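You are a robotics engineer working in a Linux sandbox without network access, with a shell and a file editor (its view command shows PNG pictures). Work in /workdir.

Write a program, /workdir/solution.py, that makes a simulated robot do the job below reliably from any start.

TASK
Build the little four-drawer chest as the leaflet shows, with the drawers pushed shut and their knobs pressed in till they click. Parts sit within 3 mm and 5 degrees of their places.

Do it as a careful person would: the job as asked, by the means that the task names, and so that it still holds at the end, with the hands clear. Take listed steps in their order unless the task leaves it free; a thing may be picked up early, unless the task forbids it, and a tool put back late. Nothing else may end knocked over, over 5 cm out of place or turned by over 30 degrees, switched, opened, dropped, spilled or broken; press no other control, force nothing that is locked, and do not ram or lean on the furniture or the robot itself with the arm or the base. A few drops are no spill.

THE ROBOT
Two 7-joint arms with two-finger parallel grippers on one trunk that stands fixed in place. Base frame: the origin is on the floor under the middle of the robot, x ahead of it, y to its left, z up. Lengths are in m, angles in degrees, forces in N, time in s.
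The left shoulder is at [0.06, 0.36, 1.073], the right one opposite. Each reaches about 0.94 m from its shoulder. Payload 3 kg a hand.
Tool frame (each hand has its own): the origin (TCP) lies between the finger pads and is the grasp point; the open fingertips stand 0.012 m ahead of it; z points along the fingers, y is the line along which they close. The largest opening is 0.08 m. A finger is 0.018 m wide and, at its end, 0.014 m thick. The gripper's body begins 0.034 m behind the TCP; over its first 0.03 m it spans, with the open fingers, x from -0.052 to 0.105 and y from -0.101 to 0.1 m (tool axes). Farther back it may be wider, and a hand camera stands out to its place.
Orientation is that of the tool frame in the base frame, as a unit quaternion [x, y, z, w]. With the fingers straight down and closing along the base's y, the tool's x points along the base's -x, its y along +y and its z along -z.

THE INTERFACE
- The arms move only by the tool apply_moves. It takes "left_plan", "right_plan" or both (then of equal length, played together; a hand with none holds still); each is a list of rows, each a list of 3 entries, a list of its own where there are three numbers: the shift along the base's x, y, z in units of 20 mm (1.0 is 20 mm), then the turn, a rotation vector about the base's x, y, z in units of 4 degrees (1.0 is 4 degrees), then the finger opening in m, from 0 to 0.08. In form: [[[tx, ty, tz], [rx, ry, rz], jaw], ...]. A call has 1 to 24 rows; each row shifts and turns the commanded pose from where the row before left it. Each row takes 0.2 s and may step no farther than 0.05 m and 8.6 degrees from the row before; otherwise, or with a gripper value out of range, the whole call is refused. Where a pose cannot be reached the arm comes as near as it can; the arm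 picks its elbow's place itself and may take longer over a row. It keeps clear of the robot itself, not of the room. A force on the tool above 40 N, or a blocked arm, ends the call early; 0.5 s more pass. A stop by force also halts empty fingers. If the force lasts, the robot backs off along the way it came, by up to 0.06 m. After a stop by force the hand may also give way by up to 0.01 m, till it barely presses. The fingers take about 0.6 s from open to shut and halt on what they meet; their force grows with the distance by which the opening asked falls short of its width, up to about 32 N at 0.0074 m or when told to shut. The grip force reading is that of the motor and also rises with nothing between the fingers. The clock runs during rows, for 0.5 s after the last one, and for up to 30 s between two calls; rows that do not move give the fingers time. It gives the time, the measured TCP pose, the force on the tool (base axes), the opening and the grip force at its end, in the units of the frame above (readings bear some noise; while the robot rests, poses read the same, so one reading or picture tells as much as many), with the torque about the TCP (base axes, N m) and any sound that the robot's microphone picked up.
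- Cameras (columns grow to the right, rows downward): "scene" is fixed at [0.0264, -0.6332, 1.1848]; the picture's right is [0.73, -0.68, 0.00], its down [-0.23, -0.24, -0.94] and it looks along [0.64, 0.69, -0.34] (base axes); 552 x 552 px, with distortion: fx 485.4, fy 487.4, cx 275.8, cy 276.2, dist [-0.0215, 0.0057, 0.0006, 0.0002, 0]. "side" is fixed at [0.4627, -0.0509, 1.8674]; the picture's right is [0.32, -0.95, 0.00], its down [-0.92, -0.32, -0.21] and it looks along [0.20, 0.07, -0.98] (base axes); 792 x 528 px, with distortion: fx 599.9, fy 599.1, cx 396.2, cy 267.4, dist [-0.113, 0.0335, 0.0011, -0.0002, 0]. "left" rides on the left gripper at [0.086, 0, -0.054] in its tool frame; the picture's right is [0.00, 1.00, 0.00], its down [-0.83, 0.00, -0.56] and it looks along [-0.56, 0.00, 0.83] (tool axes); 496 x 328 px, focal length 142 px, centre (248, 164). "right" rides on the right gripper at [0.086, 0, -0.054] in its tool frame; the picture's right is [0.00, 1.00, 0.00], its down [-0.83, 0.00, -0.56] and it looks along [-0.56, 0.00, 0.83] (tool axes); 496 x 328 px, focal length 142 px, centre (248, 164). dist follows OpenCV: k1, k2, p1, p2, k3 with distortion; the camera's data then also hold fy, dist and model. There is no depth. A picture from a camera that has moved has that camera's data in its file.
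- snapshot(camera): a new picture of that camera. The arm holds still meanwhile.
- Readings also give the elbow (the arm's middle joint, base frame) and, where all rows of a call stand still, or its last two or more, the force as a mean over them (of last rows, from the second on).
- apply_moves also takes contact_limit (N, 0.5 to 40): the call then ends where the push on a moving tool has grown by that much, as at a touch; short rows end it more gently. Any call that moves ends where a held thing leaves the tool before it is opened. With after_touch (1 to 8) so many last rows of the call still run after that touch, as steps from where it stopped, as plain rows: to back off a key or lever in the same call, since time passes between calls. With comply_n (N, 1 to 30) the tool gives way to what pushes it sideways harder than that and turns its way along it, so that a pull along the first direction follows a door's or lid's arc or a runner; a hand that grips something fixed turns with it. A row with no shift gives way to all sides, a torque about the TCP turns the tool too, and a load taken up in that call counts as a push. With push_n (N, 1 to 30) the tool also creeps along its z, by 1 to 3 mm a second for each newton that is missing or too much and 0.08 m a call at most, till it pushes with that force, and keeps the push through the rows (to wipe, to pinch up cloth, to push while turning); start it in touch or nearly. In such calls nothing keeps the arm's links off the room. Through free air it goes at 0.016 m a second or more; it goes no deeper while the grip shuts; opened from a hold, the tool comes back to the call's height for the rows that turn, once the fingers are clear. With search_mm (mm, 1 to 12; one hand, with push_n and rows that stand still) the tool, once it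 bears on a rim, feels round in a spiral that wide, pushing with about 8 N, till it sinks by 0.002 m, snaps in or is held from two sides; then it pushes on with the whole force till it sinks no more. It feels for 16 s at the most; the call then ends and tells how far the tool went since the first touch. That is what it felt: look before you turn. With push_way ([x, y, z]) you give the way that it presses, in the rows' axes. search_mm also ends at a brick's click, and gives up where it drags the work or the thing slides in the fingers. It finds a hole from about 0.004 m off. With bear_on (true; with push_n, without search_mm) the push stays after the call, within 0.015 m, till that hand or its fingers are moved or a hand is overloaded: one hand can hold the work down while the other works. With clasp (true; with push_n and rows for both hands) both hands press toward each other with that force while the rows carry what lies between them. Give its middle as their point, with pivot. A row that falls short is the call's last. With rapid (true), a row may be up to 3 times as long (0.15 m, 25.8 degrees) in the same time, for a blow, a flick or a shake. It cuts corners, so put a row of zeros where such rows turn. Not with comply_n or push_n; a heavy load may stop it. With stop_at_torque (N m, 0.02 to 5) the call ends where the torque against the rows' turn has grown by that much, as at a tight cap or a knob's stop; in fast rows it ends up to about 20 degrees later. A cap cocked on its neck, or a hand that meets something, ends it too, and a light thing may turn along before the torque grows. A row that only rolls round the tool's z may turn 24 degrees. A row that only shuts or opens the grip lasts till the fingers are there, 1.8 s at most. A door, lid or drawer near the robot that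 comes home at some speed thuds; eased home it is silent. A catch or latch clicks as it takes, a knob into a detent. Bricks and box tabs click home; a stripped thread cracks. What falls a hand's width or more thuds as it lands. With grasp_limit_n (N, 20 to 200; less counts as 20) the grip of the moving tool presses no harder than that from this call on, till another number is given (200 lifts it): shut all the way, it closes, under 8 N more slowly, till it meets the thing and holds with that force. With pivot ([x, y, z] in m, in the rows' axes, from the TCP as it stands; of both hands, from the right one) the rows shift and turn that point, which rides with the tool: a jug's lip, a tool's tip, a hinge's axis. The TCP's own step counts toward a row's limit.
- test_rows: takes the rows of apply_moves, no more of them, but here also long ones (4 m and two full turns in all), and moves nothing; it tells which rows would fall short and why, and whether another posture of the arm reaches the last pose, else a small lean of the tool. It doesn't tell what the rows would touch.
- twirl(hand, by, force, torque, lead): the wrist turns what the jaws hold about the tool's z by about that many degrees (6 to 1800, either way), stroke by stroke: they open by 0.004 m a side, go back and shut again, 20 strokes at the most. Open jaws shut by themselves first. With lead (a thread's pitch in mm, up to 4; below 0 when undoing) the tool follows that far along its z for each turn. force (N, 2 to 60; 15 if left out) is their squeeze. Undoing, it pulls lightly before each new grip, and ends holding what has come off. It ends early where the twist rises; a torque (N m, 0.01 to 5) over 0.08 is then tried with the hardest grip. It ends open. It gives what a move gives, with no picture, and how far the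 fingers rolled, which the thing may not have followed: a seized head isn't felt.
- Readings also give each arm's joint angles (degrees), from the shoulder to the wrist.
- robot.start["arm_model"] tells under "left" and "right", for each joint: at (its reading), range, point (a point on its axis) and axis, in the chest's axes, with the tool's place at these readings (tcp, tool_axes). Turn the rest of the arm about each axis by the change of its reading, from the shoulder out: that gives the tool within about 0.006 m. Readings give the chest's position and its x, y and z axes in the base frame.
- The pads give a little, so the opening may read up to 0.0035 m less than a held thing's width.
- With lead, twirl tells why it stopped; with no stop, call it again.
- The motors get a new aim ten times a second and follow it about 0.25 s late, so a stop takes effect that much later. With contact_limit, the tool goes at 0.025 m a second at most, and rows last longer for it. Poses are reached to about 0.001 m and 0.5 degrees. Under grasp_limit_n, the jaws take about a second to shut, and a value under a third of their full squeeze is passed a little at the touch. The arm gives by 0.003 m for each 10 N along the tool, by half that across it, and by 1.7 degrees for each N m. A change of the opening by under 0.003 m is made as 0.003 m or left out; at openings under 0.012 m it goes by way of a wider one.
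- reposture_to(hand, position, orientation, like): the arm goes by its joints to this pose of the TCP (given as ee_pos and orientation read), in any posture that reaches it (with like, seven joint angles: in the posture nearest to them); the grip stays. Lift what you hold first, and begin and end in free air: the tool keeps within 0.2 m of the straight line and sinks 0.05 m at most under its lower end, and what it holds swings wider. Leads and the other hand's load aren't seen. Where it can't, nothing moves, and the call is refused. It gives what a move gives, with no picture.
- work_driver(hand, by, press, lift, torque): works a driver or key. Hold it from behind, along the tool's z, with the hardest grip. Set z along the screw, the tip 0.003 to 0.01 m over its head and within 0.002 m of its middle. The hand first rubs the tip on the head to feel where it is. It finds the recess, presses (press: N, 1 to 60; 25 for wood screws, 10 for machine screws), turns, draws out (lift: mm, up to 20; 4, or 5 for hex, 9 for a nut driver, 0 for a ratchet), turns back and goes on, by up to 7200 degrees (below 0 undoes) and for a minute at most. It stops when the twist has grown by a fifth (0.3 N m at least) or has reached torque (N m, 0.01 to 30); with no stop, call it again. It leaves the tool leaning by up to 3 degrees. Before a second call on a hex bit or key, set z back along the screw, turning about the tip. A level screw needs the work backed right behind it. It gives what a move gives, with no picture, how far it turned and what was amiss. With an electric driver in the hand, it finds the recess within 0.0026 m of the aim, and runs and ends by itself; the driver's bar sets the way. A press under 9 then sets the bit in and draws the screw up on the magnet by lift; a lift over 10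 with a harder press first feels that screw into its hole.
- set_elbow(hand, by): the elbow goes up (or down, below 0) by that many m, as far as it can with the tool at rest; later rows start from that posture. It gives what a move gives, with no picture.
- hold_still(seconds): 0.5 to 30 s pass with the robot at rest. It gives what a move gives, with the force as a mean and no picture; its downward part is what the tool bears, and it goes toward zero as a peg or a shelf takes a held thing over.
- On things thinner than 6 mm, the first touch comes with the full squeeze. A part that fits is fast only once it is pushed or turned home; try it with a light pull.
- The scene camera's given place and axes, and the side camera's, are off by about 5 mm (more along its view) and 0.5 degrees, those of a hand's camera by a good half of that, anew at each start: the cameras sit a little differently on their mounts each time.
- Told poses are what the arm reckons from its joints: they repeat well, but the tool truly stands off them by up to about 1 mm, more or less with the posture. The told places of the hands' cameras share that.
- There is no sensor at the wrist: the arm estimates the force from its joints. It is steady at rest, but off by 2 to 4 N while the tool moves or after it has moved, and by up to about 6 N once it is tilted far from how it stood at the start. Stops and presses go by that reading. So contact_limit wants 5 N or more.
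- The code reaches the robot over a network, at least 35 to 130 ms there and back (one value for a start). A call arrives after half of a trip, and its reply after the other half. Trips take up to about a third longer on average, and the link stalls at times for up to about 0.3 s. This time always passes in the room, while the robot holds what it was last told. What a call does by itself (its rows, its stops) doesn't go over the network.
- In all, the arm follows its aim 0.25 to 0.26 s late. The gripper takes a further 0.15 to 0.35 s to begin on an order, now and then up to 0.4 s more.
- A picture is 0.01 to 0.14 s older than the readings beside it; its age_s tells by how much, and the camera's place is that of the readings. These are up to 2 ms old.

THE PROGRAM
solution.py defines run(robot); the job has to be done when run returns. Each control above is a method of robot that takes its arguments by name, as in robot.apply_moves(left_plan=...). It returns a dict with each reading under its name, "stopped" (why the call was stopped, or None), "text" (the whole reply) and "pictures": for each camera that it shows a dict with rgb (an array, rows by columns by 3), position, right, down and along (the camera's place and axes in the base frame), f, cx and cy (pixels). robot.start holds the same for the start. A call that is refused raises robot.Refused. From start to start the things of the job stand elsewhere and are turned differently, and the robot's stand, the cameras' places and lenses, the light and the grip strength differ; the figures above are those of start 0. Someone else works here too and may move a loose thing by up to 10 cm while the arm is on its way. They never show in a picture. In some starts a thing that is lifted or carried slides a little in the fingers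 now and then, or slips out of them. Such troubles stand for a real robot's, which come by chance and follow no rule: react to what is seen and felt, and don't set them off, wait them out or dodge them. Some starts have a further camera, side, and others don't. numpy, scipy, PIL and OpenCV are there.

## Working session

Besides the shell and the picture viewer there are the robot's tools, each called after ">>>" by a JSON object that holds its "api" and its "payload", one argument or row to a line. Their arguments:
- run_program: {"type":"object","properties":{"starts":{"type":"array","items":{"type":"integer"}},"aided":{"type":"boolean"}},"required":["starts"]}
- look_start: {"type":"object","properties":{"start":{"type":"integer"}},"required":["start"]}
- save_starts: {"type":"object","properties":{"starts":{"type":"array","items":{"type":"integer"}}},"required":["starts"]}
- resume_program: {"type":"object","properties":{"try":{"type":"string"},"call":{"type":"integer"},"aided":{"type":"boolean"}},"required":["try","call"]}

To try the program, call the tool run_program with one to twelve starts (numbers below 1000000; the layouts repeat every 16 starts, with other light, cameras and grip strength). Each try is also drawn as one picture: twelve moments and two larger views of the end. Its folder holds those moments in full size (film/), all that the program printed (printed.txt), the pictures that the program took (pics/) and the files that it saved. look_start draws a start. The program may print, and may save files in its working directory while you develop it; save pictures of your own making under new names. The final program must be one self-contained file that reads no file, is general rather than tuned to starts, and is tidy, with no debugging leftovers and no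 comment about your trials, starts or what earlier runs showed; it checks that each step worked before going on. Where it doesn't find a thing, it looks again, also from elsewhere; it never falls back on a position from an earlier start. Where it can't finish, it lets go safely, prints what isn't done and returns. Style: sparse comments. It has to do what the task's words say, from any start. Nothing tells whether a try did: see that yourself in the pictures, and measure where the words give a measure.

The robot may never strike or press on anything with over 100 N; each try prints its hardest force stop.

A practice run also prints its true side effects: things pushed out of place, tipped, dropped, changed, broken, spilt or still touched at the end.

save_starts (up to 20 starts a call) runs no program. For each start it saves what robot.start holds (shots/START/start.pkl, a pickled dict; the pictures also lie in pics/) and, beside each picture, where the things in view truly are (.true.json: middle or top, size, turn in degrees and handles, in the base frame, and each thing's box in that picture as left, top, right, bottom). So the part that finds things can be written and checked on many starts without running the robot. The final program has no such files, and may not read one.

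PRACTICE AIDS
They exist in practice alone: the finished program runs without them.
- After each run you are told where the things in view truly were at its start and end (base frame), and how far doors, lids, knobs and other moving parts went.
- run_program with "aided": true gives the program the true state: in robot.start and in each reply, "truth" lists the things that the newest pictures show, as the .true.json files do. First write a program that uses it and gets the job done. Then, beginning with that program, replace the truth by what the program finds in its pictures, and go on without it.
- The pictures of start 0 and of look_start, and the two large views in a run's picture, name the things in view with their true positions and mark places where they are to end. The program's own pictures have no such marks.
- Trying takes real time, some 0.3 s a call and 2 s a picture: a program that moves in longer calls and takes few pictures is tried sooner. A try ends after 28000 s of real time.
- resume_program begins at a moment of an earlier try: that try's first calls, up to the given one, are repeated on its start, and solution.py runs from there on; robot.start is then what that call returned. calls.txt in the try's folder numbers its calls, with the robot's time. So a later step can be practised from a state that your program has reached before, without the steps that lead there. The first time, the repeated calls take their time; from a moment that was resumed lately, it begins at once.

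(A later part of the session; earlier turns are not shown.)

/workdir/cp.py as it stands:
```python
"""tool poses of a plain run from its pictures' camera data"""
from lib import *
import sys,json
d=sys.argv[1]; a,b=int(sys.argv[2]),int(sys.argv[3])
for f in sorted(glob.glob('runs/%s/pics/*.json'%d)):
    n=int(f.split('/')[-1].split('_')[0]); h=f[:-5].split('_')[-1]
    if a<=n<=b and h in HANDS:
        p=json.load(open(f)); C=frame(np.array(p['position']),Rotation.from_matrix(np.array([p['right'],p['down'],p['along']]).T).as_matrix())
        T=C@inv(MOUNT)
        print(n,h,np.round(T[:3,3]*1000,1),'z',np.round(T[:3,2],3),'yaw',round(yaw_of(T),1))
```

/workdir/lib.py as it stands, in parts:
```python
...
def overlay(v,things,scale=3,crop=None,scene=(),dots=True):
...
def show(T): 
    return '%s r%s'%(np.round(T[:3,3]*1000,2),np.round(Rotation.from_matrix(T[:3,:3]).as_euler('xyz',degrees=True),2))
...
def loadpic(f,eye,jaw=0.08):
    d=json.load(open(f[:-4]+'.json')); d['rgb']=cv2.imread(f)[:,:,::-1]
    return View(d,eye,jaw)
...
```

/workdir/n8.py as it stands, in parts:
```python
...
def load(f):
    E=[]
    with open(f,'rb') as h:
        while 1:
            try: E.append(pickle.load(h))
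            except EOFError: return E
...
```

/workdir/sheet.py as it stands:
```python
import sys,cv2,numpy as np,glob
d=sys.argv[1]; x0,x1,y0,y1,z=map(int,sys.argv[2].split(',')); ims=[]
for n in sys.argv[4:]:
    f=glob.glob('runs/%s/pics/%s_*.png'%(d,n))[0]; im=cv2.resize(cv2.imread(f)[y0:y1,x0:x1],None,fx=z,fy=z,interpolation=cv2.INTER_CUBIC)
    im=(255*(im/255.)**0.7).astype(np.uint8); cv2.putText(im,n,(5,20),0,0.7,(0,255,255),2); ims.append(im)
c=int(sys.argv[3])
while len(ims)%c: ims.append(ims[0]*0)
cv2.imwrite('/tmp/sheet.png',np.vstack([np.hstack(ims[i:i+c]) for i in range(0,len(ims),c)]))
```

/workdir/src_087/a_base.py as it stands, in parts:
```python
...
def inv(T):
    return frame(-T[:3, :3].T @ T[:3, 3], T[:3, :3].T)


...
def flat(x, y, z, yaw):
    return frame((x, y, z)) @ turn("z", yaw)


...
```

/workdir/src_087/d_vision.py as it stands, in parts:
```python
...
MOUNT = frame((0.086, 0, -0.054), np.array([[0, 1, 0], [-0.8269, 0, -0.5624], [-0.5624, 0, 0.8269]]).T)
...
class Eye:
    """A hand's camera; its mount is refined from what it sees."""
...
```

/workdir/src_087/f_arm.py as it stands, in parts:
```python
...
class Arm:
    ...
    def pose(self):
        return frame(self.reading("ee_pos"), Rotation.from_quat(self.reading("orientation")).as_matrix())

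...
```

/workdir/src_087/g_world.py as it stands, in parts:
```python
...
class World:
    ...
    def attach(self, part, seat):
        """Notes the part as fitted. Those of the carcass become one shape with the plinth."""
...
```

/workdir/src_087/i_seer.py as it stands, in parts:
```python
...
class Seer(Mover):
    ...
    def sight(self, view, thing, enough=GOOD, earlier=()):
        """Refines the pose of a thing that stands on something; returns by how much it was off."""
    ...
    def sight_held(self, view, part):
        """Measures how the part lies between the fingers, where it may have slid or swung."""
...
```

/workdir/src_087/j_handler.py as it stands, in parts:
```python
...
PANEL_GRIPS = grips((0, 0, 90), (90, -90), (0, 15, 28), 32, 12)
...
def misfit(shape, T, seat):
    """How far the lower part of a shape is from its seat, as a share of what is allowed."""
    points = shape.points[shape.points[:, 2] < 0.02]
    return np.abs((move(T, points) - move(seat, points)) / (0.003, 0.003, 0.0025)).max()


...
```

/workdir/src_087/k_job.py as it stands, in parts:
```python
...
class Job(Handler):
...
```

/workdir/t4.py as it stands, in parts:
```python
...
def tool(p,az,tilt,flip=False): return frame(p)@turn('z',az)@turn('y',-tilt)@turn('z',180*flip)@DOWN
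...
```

View /tmp/sheet.png

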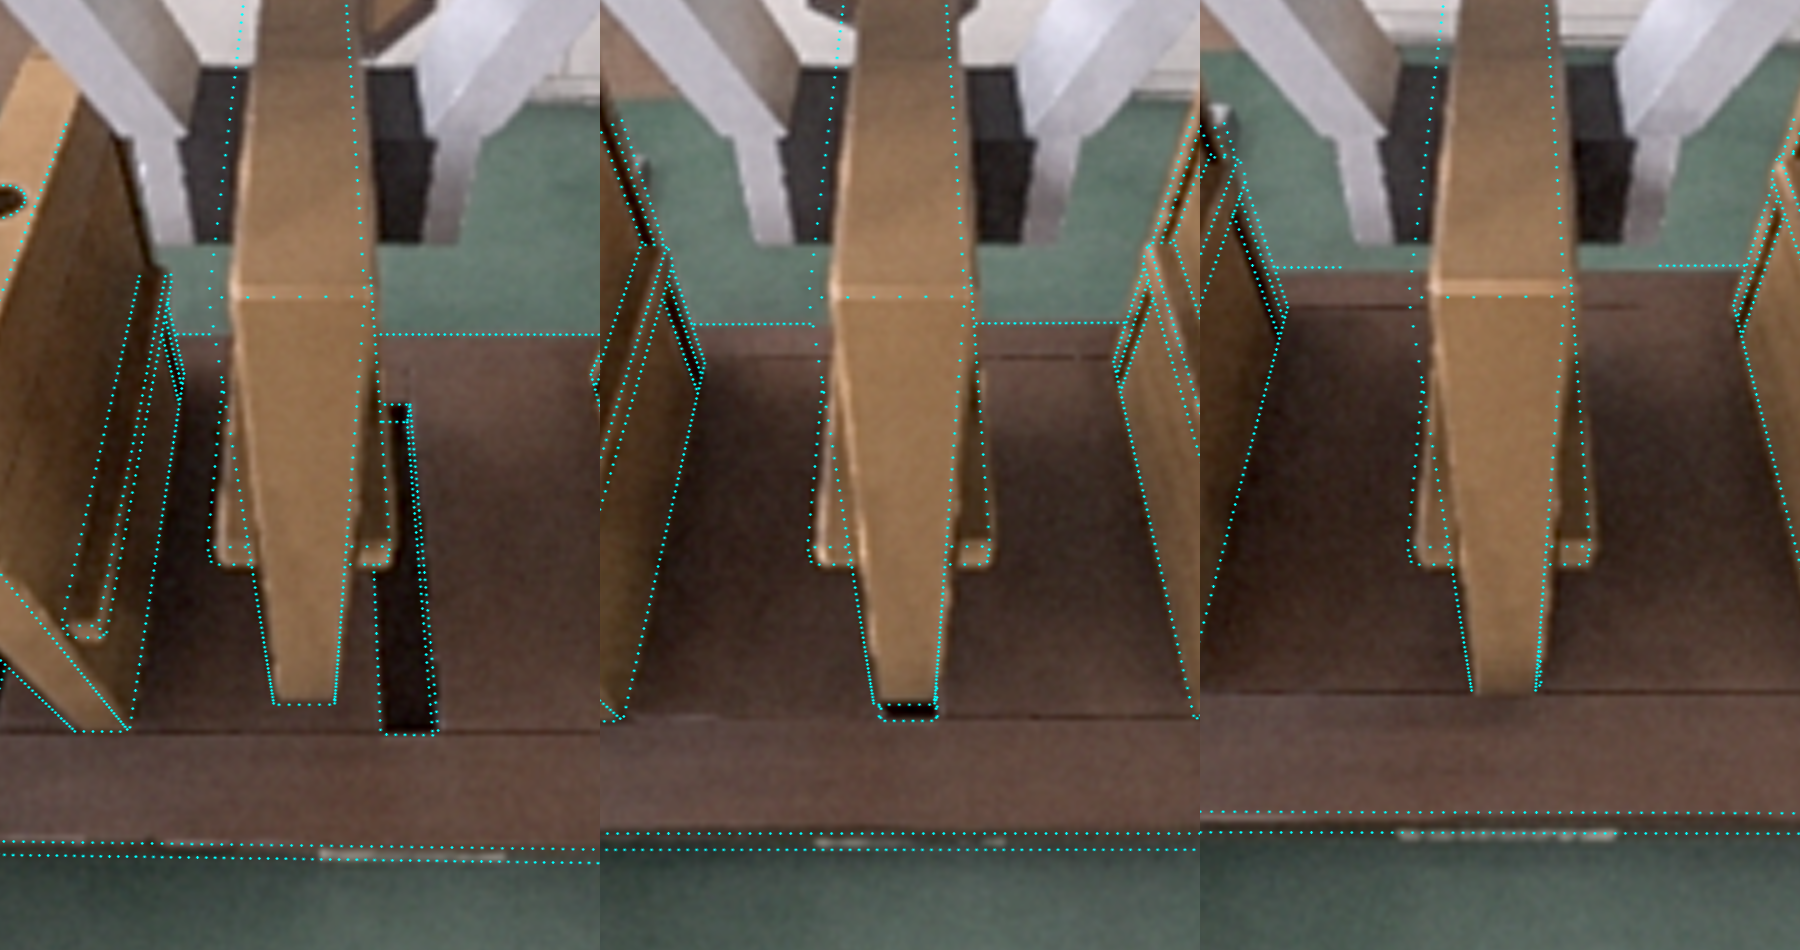

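```bash
cd /workdir && export OMP_NUM_THREADS=1 && cat > p1.py <<'E'
from lib import *
X=pickle.load(open('/tmp/xp138.pkl','rb'))
j=Job.__new__(Job); W=j.world=World(); W.rack.pose,W.board.pose,W.bench.pose=X['rack'],X['board'],X['bench']
eye=Eye('left'); eye.pose=X['eyes'][0]; print(show(inv(MOUNT)@eye.pose), (eye.pose-MOUNT)[:3,3]*1000)
W.chest.pose=flat(0.682,0.114,W.level,-91.5)
for p in W.panels[:2]: W.attach(p,p.seat)
M=W.panels[2]; g=PANEL_GRIPS[0]
M.pose=M.gripped=inv(g.pose); M.hand='left'
ims=[]
for n in (206,208,210,217,219,221,227,229,231,238):
    v=loadpic('runs/087_start138/pics/%03d_left.png'%n,eye,0.011)
    j.sight_held(v,M); j.sight(v,W.chest,0.4)
    rel=inv(W.chest.pose@M.seat)@v.tool@M.pose
    print(n,'held',show(g.pose@M.pose),round(M.match,2),'chest',show(W.chest.pose),round(W.chest.match,2),'rel',show(rel),round(misfit(M.shape,v.tool@M.pose,W.chest.pose@M.seat),2))
    if n in (206,210,217): ims.append(overlay(v,[M,W.chest],5,(190,310,70,260)))
cv2.imwrite('/tmp/sheet.png',np.hstack(ims))
E
python3 p1.py; sed -n 150,280p src/g_world.py
```

```text
[-2.05 -3.93  0.78] r[-0.04  0.31  0.18] [ 2.81109777 -2.04608293  2.84991139]
206 held [ 0.41  2.35 -6.59] r[-1.74 -0.04  0.19] 0.73 chest [682.69 113.71 738.75] r[ -0.     0.   -91.15] 0.83 rel [-23.09   2.58  19.17] r[-1.67  0.22  0.59] 8.22
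208 held [ 0.56  2.23 -6.38] r[-1.71 -0.08  0.23] 0.7 chest [682.95 114.05 738.7 ] r[ -0.     0.   -91.08] 0.78 rel [-0.11  2.02 16.61] r[ 0.06 -0.17 -0.2 ] 6.67
210 held [ 0.5  -2.19 -5.04] r[-3.48  0.07  0.35] 0.81 chest [683.25 113.92 738.92] r[ -0.    0.  -91.1] 0.77 rel [-0.29 -4.27 16.62] r[-2.81 -0.01 -0.05] 7.56
217 held [ 0.53 -2.6  -4.81] r[-3.75  0.1   0.41] 0.76 chest [681.13 114.59 738.88] r[  0.    -0.   -91.38] 0.76 rel [ 0.11 -2.75 -4.38] r[-3.33  0.21  0.46] 2.85
219 held [ 0.46 -2.77 -4.82] r[-3.82  0.14  0.41] 0.74 chest [681.18 114.49 738.76] r[  0.   -0.  -91.3] 0.77 rel [-0.21 -2.49 16.83] r[-3.13  0.09  0.37] 7.75
221 held [ 0.35 -2.33 -4.77] r[-3.62  0.19  0.41] 0.82 chest [681.49 114.51 739.03] r[  0.    -0.   -91.46] 0.76 rel [-0.27 -4.5  17.08] r[-2.89  0.13  0.03] 7.78
227 held [ 0.37 -2.17 -5.26] r[-3.32  0.14  0.34] 0.85 chest [679.95 116.39 738.71] r[  0.    -0.   -91.87] 0.73 rel [ 0.08 -1.64 -4.84] r[-2.55  0.46  0.41] 2.79
229 held [ 0.16  0.4  -3.61] r[-1.66  0.29  0.35] 0.82 chest [680.27 115.57 738.89] r[  0.    -0.   -91.79] 0.8 rel [ 0.99  0.74 21.93] r[-0.67 -0.02  0.34] 8.99
231 held [-0.04  0.54 -3.74] r[-1.66  0.42  0.35] 0.81 chest [679.99 115.58 738.63] r[  0.    -0.   -91.87] 0.8 rel [-1.13  1.98 18.69] r[ 1.11  0.32 -0.07] 7.85
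238 held [-0.09  0.13 -2.85] r[-2.08  0.45  0.34] 0.75 chest [677.92 117.27 738.65] r[  0.    -0.   -92.34] 0.74 rel [-0.17  3.35 -2.4 ] r[0.37 0.81 0.36] 1.13

    def find_leaflet(self, views):
        """The leaflet as steps that lean back from its white foot."""
        chart = Chart(views, self.bench.pose, (0.28, 0.46, -0.56, 0.56), 4 * MM, self.scene)
        light = chart.blend(0, lambda picture: picture.min(2, keepdims=True), 0.1)[..., 0]
        white = ndimage.binary_opening(light > 0.75 * np.percentile(light, 96), iterations=2)
        cells = chart.corner + np.argwhere(white & (white.sum(1, keepdims=True) > 25)) * chart.cell
        if len(cells):
            front, y = cells[:, 0].min(), np.median(cells[:, 1])
            boxes = [(front + 0.3 * z, 0.6, y - 0.33, y + 0.33, z, z + 0.03) for z in np.arange(0, 0.3, 0.03)]
            self.leaflet.shape, self.leaflet.pose = Shape(np.array(boxes) / MM, step=12), self.bench.pose

    def find_by_edges(self, views, part):
        places = self.chart(views).scan(part.shape, np.eye(4), np.arange(0, 360, 3), (0, 0.009), 12)
        poses = [T for _, T in sorted(places, key=lambda place: -place[0])
                 if abs(self.ground(T[:3, 3]) - T[2, 3]) < 2 * MM and self.vacant(part, T, -5 * MM)]
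        poses = [T @ turn("z", a) for T in poses[:3] for a in (0, 180)]
        poses += [T for T in [part.origin] if T is not None and self.vacant(part, T)]
        poses = [T for T in poses if part.pose is None or T[:3, 0] @ part.pose[:3, 0] > 0]
        if self.choose(views, part, poses) and part.shape is PLINTH and self.slot_contrast(views) < 0:
            self.choose(views, part, [part.pose @ turn("z", 180)])
        return part.pose is not None

    def find_fallen(self, views, part, last):
        """A dropped part may lie in any way: it is sought by its colour, then fitted by its edges."""
        others, shape = self.obstacles(part, self.leaflet), part.shape
        chart = self.chart([tinted(view, part.colours, others, self.level + 0.024) for view in views], others, 4 * MM)
        free = (T for T in tumbles(chart, shape, last)
                if all(t.shape.holds(move(inv(t.pose) @ T, shape.core)).mean() < 0.2 for t in others))
        poses, outcomes = list(itertools.islice(free, 6)), [(0.0, 0.0, None)]
        for size, kept in ((6, 3), (8, 2), (4, 1), (2, 1)):
            fits = []
            for part.pose in [X for T in poses for X in shape.alike(T) if apart(last, X)[1] < 135]:
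                match = locate(self.best_views(views, part), part, centred(sigmas(*[size] * 6), part), self.scene, 2)
                fits.append((match * part.count ** 0.2 * (1 - apart(last, part.pose)[1] / 800), match, part.pose))
            outcomes += fits
            poses = [T for *_, T in sorted(fits, key=lambda o: -o[0])[:kept]]
        _, part.match, part.pose = max(outcomes, key=lambda o: o[0])
        return part.match > 0.55

    def slot_contrast(self, views):
        """The plinth's slots are darker than its face, so this is below 0 if it is taken the wrong way round."""
        spots = np.array([(x + dx, y + dy, 22) for x, y in ((0, -46.7), (-PITCH, 53.2), (PITCH, 53.2))
                          for dx in (-3, 0, 3) for dy in (-1, 0, 1)]) * MM
        slots, faces = (move(self.chest.pose, spots * (a, a, 1)) for a in (1, -1))
        total = count = 0
        for view in views:
            dark, light = (np.log(view.sample(view.project(p)[None]).mean(2)[0].clip(0) + 5) for p in (slots, faces))
            weight = view.sees(slots + MM * UP, self.scene) * view.sees(faces + MM * UP, self.scene)
            weight = weight / apart(view.camera, self.chest.pose)[0] ** 4
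            total, count = total + weight @ (light - dark), count + weight.sum()
        return total / (count + 1e-6)

    def find_dowel(self, views, dowel):
        """Dowels are too thin for a scan of edges: it takes pale spots with a bright top, and fits the edges there."""
        others = [part for part in self.obstacles(dowel) if part in self.parts]
        chart, outcomes = self.chart(views, others), [(0.075, None)]
        if dowel.pose is not None:  # it may have fallen over
            for score, dowel.pose in self.blots(views, dowel, DOWEL_LYING, paleness, np.arange(-90, 90, 7.5))[:6]:
                locate(self.best_views(views, dowel), dowel, centred(sigmas(3, 3, 0, 0, 0, 10), dowel), self.scene)
                outcomes.append((0.9 * score * dowel.match * dowel.count / (dowel.count + 15), dowel.pose))
        for lift in (0, 0.009):
            body = np.minimum(*(chart.blend(lift + z, paleness) for z in (0.018, 0.028)))
            score = cv2.GaussianBlur(np.sqrt(body * chart.blend(lift + 0.03, glint)), (0, 0), 1)
            score -= np.maximum(*(cv2.morphologyEx(score, cv2.MORPH_OPEN, np.ones(n)) for n in ((1, 13), (13, 1))))
            score -= 2 * ndimage.median_filter(score, 15)
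            for cell in peaks(score, 7, 20):
                dowel.pose = frame(chart.points(cell, lift)[0])
                room = min(part.shape.distance(move(inv(part.pose) @ dowel.pose, DOWEL.middle / 2)) for part in others)
                grounds = self.ground(move(dowel.pose, DOWEL.points[::6]))
                if score[tuple(cell)] > 0.09 and room > 5 * MM and np.abs(grounds - dowel.pose[2, 3]).min() < 2 * MM:
                    locate(self.best_views(views, dowel), dowel, sigmas(6, 6, 0, 0, 0, 0), self.scene)
                    worth = score[tuple(cell)] * dowel.match * dowel.count / (dowel.count + 15)
                    if self.vacant(dowel, raised(dowel.pose, 4 * MM), -1.5 * MM):
                        outcomes.append((worth, dowel.pose))
        dowel.match, dowel.pose = max(outcomes, key=lambda o: o[0])
        return dowel.pose is not None

    def blots(self, views, part, rest, feature, yaws):
        """Places (score, pose), the best first, where the plan of a part that lies as rest tells shows the feature."""
        chart = self.chart(views, [thing for thing in self.obstacles(part) if thing in self.parts])
        solids, height, found = part.shape.solids, move(rest, part.shape.middle)[2], []
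        grid = np.mgrid[-22:22.1:0.5, -22:22.1:0.5, 0:1].reshape(3, -1).T * MM + height * UP
        for lift in (0, 0.009):
            shown, scores = chart.blend(lift + height, feature)[..., 0], []
            for yaw in yaws:
                spots = move(inv(turn("z", yaw) @ rest), grid)[:, None]
                plan = ((spots > solids[..., 0]) & (spots < solids[..., 1])).all(2).any(1).reshape(89, 89)
                plan = cv2.GaussianBlur(plan.astype(np.float32), (0, 0), 2)[::4, ::4]
                rim = cv2.dilate(plan, np.ones((7, 7))) - plan
                scores.append(cv2.filter2D(shown, -1, plan / plan.sum() - rim / rim.sum()))
            best = np.max(scores, 0)
            for i, j in peaks(best, 9, 12):
                pose = chart.place((i, j), lift, yaws[np.argmax([score[i, j] for score in scores])]) @ rest
                ground = self.ground(move(pose, part.shape.middle))
                if abs(ground - self.level - lift) < 2 * MM and self.vacant(part, pose):
                    found.append((best[i, j], pose))
        return sorted(found, key=lambda place: -place[0])

    def find_knob(self, views, knob):
        """Knobs shine too much for a scan of edges: it takes what has the colour of brass."""
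        places = self.blots(views, knob, mm(0, 0, 9), brassiness, np.arange(0, 360, 7.5))
        knob.match, knob.pose = max(places + [(0.1, None)], key=lambda place: place[0])

    def find(self, views, part):
        last = part.pose
        {DOWEL: self.find_dowel, KNOB: self.find_knob}.get(part.shape, self.find_by_edges)(views, part)
        standing = part.match, part.pose
        if part.origin is not None and part.colours is not None and part.match < 0.75:
            if not self.find_fallen(views, part, last) or part.match < standing[0] + 0.08:
                part.match, part.pose = standing
        return part.pose is not None

    def take_stock(self, views, eyes):
        """Finds the parts, then refines them together with the cameras. Returns those not found."""
        stored = [part for part in self.parts if part.holder]
        for part in stored:
            part.pose = part.holder.pose @ part.home
        for part in (self.chest, self.top):
            self.find_by_edges(views, part)
        for lift in (2, 2, 0):
            free = {thing: sigmas(2, 2, lift, 0, 0, 1) for thing in self.scene}
            fit(views, free | {eye: sigmas(1, 1, 1, 0.3, 0.3, 0.3) for eye in eyes}, reaches=(2, 1.2))
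            sunk = [p.pose[2, 3] - self.stood(p.pose, p.shape)[2, 3] for p in self.scene if p in self.parts]
            self.set_level((self.rack.pose[2, 3] + self.board.pose[2, 3]) / 2 + np.median(sunk))
        for part in self.panels + self.drawers + [self.top] * (self.top.pose is not None):
            part.colours = palette(views, part, self.obstacles(part))
        for dowel in self.dowels:
            self.find_dowel(views, dowel)
        self.find_leaflet(views)
        return [part for part in self.parts if part.pose is None]
```

View /tmp/sheet.png

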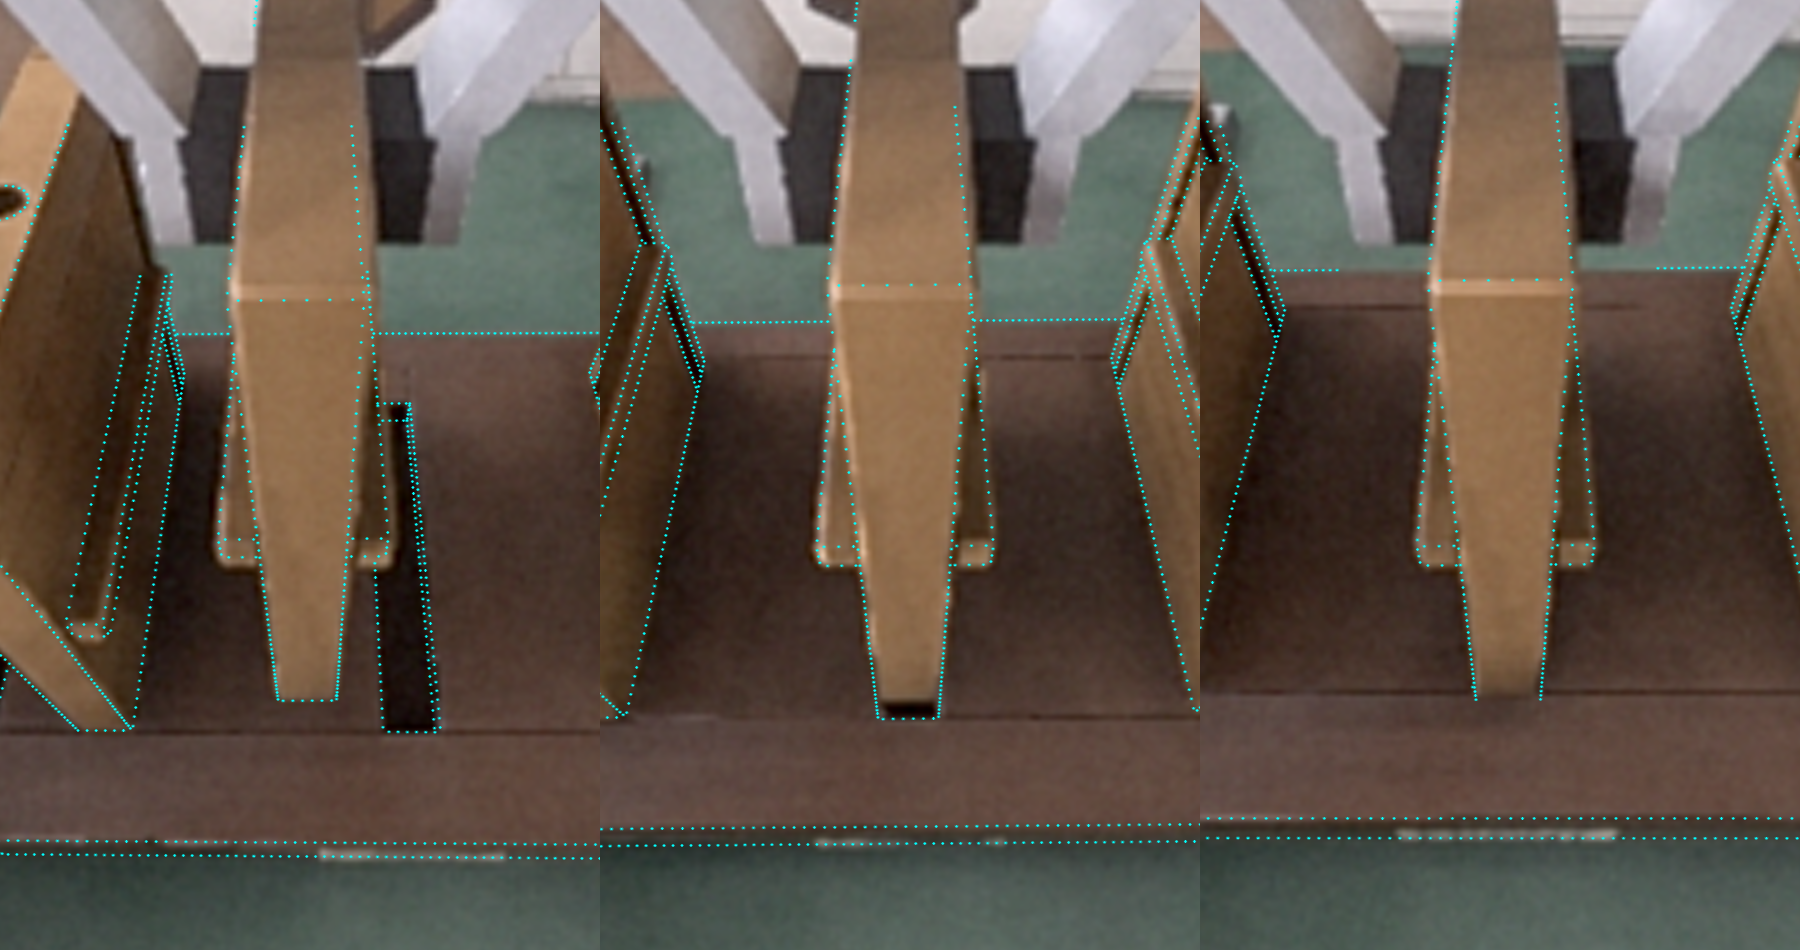

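View /workdir/runs/087_start139/film.png

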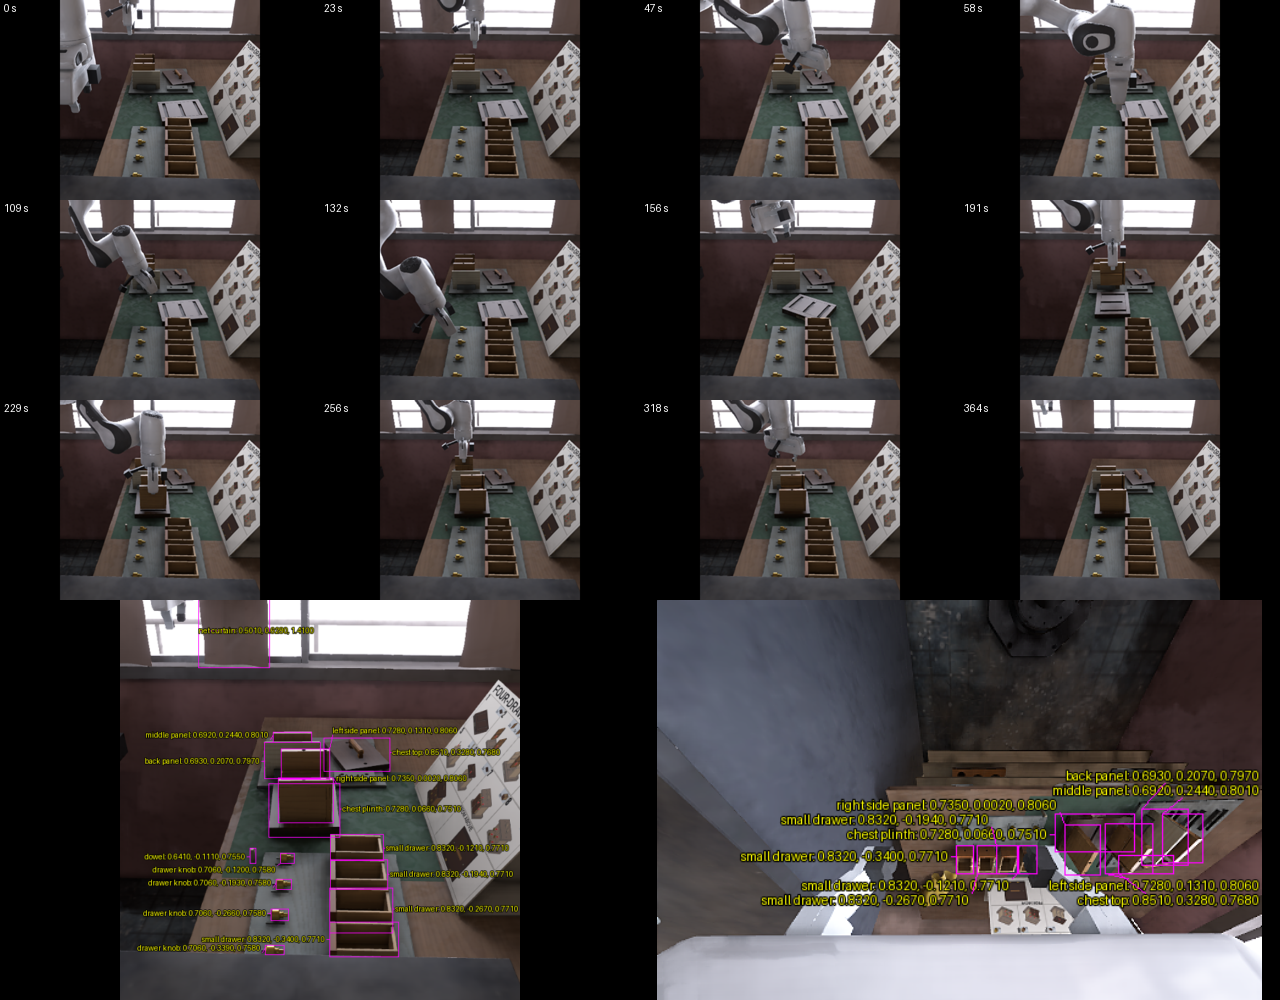

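View /workdir/runs/087_start144/film.png

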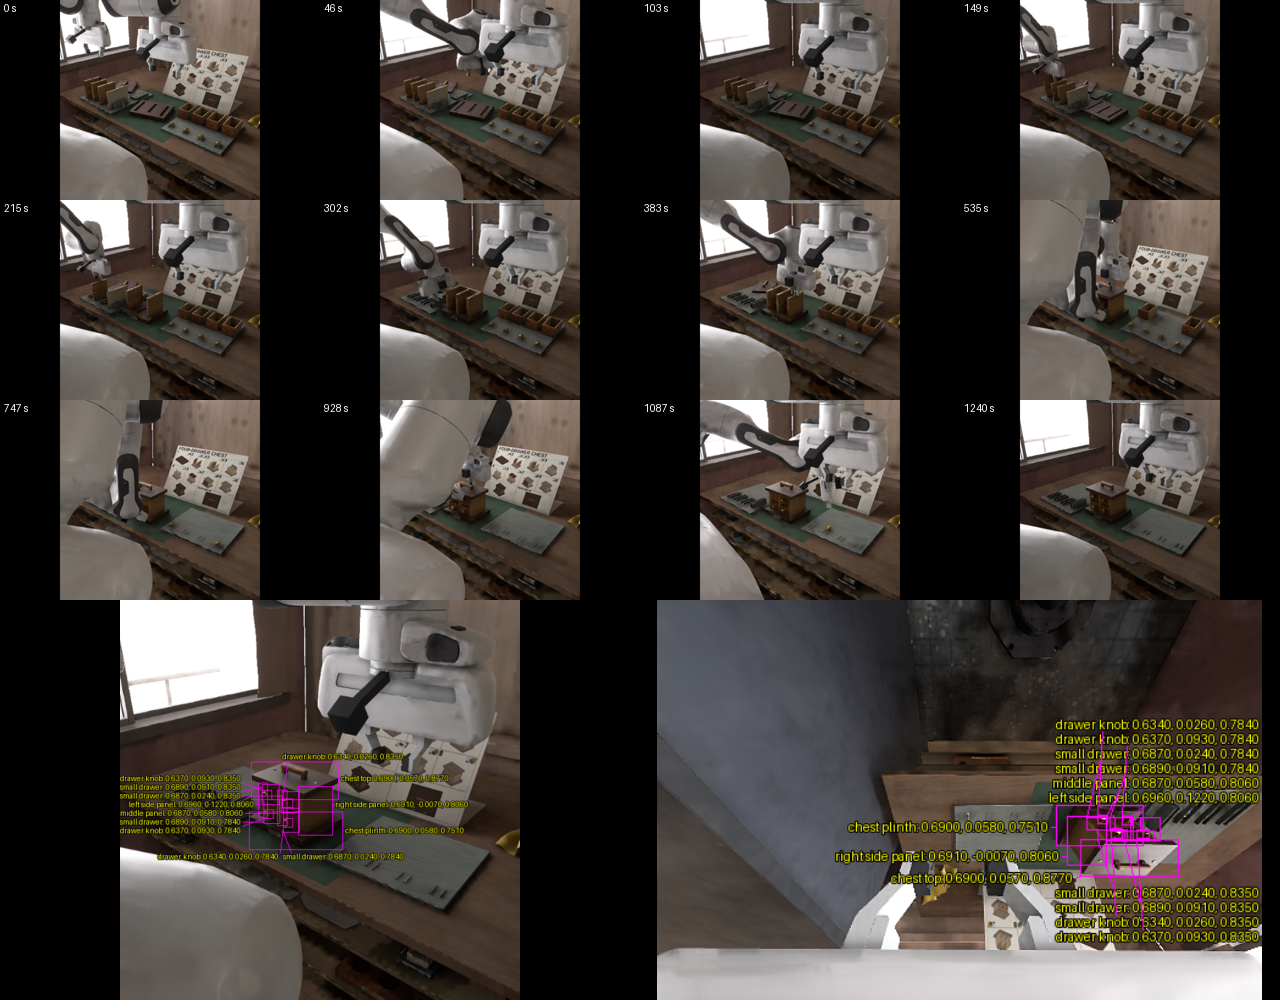

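```bash
cd /workdir && export OMP_NUM_THREADS=1 && cat runs/087_start139/printed.txt runs/087_start144/printed.txt runs/087_start136/printed.txt; python3 cp.py 087_start139 170 400; ls runs/083_start110
```

```text
trouble: the middle panel slipped out of the fingers
trouble: no way to fit the middle panel
trouble: no way to fit the middle panel
trouble: no way to fit the middle panel
trouble: no way to fit the middle panel
Not finished: no way to fit the middle panel - not fitted: middle panel, back panel, dowel, dowel, top, drawer, drawer, drawer, drawer, knob, knob, knob, knob
trouble: the knob does not click in
trouble: the knob does not click in
trouble: the fingers missed the knob
trouble: the dowel slipped out of the fingers
trouble: the knob does not click in
trouble: no way to take a knob
176 left [731.9 133.2 880.4] z [-0.001  0.001 -1.   ] yaw -177.0
181 left [679.  282.6 894.3] z [ 0.002 -0.001 -1.   ] yaw -177.6
183 left [679.2 283.1 874.4] z [-0.002 -0.    -1.   ] yaw -177.6
192 left [736.1  21.6 869.4] z [-0.002  0.    -1.   ] yaw -177.1
195 left [737.4   0.2 860.6] z [-0.002  0.    -1.   ] yaw -177.1
205 left [736.6   0.6 881.1] z [-0.006 -0.001 -1.   ] yaw -177.0
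210 left [674.2 348.1 893.7] z [-0.    -0.002 -1.   ] yaw -177.6
212 left [673.3 347.8 875.1] z [-0.001 -0.002 -1.   ] yaw -177.6
225 left [ 703.2  203.4 1000. ] z [ 0.175 -0.    -0.985] yaw -179.6
231 left [688.2 247.7 949.8] z [ 0.027  0.171 -0.985] yaw -99.9
236 left [687.9 248.2 899.4] z [ 0.159  0.075 -0.984] yaw -154.7
241 left [688.3 248.3 899.9] z [ 0.155 -0.071 -0.985] yaw 155.3
246 left [688.2 248.6 950. ] z [ 0.03  -0.171 -0.985] yaw 100.1
252 left [692.8 244.7 899.7] z [ 0.083 -0.145 -0.986] yaw 120.1
257 left [692.5 245.7 900. ] z [ 0.174  0.001 -0.985] yaw -179.8
262 left [692.4 244.9 899.3] z [ 0.088  0.15  -0.985] yaw -119.9
268 left [693.  246.  899.6] z [ 0.085 -0.148 -0.985] yaw 120.1
273 left [692.4 246.  899.5] z [ 0.178  0.    -0.984] yaw -179.6
278 left [692.7 245.2 899.2] z [ 0.086  0.152 -0.985] yaw -119.8
285 left [692.5 244.9 898.7] z [ 0.086 -0.146 -0.986] yaw 119.9
290 left [692.2 245.2 899.2] z [ 0.172  0.005 -0.985] yaw -180.0
295 left [692.2 244.7 899.4] z [ 0.082  0.148 -0.986] yaw -120.0
calls.txt
checks.pkl
events.pkl
film
film.png
pics
printed.txt
solution.py
trace.txt
views.pkl
```

```bash
cd /workdir && export OMP_NUM_THREADS=1 && python3 cp.py 087_start144 700 1400; ls runs/087_start144/film
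```

```text
702 right [ 655.2 -197.5  826.7] z [ 0.121  0.005 -0.993] yaw 0.2
708 right [ 650.7 -198.   808.7] z [ 0.119 -0.002 -0.993] yaw -0.2
714 right [ 598.9 -197.2  813.5] z [ 0.732  0.001 -0.681] yaw 0.3
716 right [ 625.3 -197.5  788.6] z [ 0.732  0.001 -0.682] yaw 0.3
718 right [ 629.4 -195.4  788.1] z [ 0.731  0.    -0.682] yaw 0.3
725 right [573.   89.8 845.4] z [ 0.732  0.001 -0.681] yaw 0.3
727 right [582.2  91.5 845.2] z [ 0.732 -0.006 -0.681] yaw -0.1
729 right [577.8  92.7 845.6] z [ 0.732 -0.007 -0.681] yaw -0.1
731 right [576.   91.7 844.9] z [ 0.732 -0.006 -0.681] yaw -0.1
743 right [ 655.1 -194.6  830.8] z [ 0.124  0.001 -0.992] yaw -0.1
749 right [ 650.5 -195.2  818.8] z [ 0.123  0.002 -0.992] yaw -0.1
766 left [728.4  57.7 934.1] z [ 0.    -0.002 -1.   ] yaw 29.6
777 right [ 602.5 -194.1  814.3] z [ 0.731 -0.006 -0.682] yaw -0.4
779 right [ 628.9 -194.3  788.8] z [ 0.731 -0.006 -0.683] yaw -0.3
797 left [ 661.1 -194.   899.5] z [ 0.087 -0.147 -0.985] yaw 120.5
805 right [ 660.6 -193.4  899.5] z [ 0.168  0.002 -0.986] yaw 180.0
810 right [ 660.6 -194.1  898.9] z [ 0.087  0.149 -0.985] yaw -119.9
820 left [729.6  57.  933.2] z [-0.002  0.001 -1.   ] yaw 28.7
835 right [ 675.8 -194.2  810.3] z [ 0.001 -0.004 -1.   ] yaw -7.6
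838 right [ 676.5 -195.3  788.4] z [ 0.003 -0.001 -1.   ] yaw -7.2
846 right [ 650.3 -191.7  783.4] z [-0.001 -0.003 -1.   ] yaw -179.8
852 right [ 649.8 -192.4  807.5] z [ 0.006  0.002 -1.   ] yaw 179.4
862 left [731.1  57.3 934.1] z [ 0.008  0.001 -1.   ] yaw 28.6
872 right [ 598.2 -196.5  813.3] z [ 0.735 -0.001 -0.678] yaw -0.3
874 right [ 626.2 -195.9  788.3] z [ 0.734 -0.008 -0.679] yaw -0.8
882 right [578.1  96.  845.1] z [ 0.732 -0.017 -0.681] yaw -1.1
884 right [586.6  94.1 844.9] z [ 0.732 -0.023 -0.681] yaw -1.5
00_0s.png
01_46s.png
02_103s.png
03_149s.png
04_215s.png
05_302s.png
06_383s.png
07_535s.png
08_747s.png
09_928s.png
10_1087s.png
11_1240s.png
```

```bash
cd /workdir && export OMP_NUM_THREADS=1 && python3 cp.py 087_start144 560 700; python3 sheet.py 087_start144 188,308,120,230,3 5 $(python3 cp.py 087_start144 640 1400 | grep right | cut -d' ' -f1 | tr '\n' ' ')
```

```text
563 right [568.9  24.4 793.7] z [ 0.733  0.011 -0.68 ] yaw 0.7
565 right [576.1  23.2 794.4] z [ 0.733  0.011 -0.68 ] yaw 0.7
582 right [ 656.8 -121.6  809.3] z [-0.001 -0.002 -1.   ] yaw -90.2
584 right [ 655.8 -121.3  788.7] z [-0.    -0.001 -1.   ] yaw -90.2
591 right [ 656.6 -194.4  784.2] z [-0.    -0.002 -1.   ] yaw -90.2
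597 right [ 656.6 -194.7  805.6] z [-0.    -0.002 -1.   ] yaw -90.2
608 left [722.5  60.4 933.9] z [ 0.001  0.001 -1.   ] yaw 0.8
618 right [ 597.7 -193.9  813.1] z [ 0.734 -0.006 -0.679] yaw -0.6
620 right [ 624.  -194.5  788.2] z [ 0.734 -0.    -0.679] yaw -0.2
627 right [569.9  24.2 846.1] z [ 0.73   0.011 -0.684] yaw 0.4
629 right [577.1  23.5 846.8] z [ 0.733  0.006 -0.68 ] yaw 0.9
644 right [ 650.3 -339.2  810.9] z [-0.001 -0.001 -1.   ] yaw -0.1
646 right [ 649.5 -339.7  789. ] z [-0.002 -0.    -1.   ] yaw -0.1
653 right [ 650.2 -193.4  784. ] z [ 0.004  0.003 -1.   ] yaw -0.2
659 right [ 652.2 -193.1  806.1] z [-0.002 -0.003 -1.   ] yaw -0.7
670 left [723.6  58.7 933.7] z [-0.003 -0.001 -1.   ] yaw 0.6
679 right [ 600.6 -195.4  813.5] z [ 0.734 -0.002 -0.68 ] yaw 0.0
681 right [ 626.4 -198.   788.1] z [ 0.733 -0.002 -0.68 ] yaw 0.0
688 right [571.   90.9 845.3] z [ 0.729  0.008 -0.684] yaw 0.8
690 right [578.8  89.2 845.5] z [ 0.729  0.008 -0.684] yaw 0.8
```

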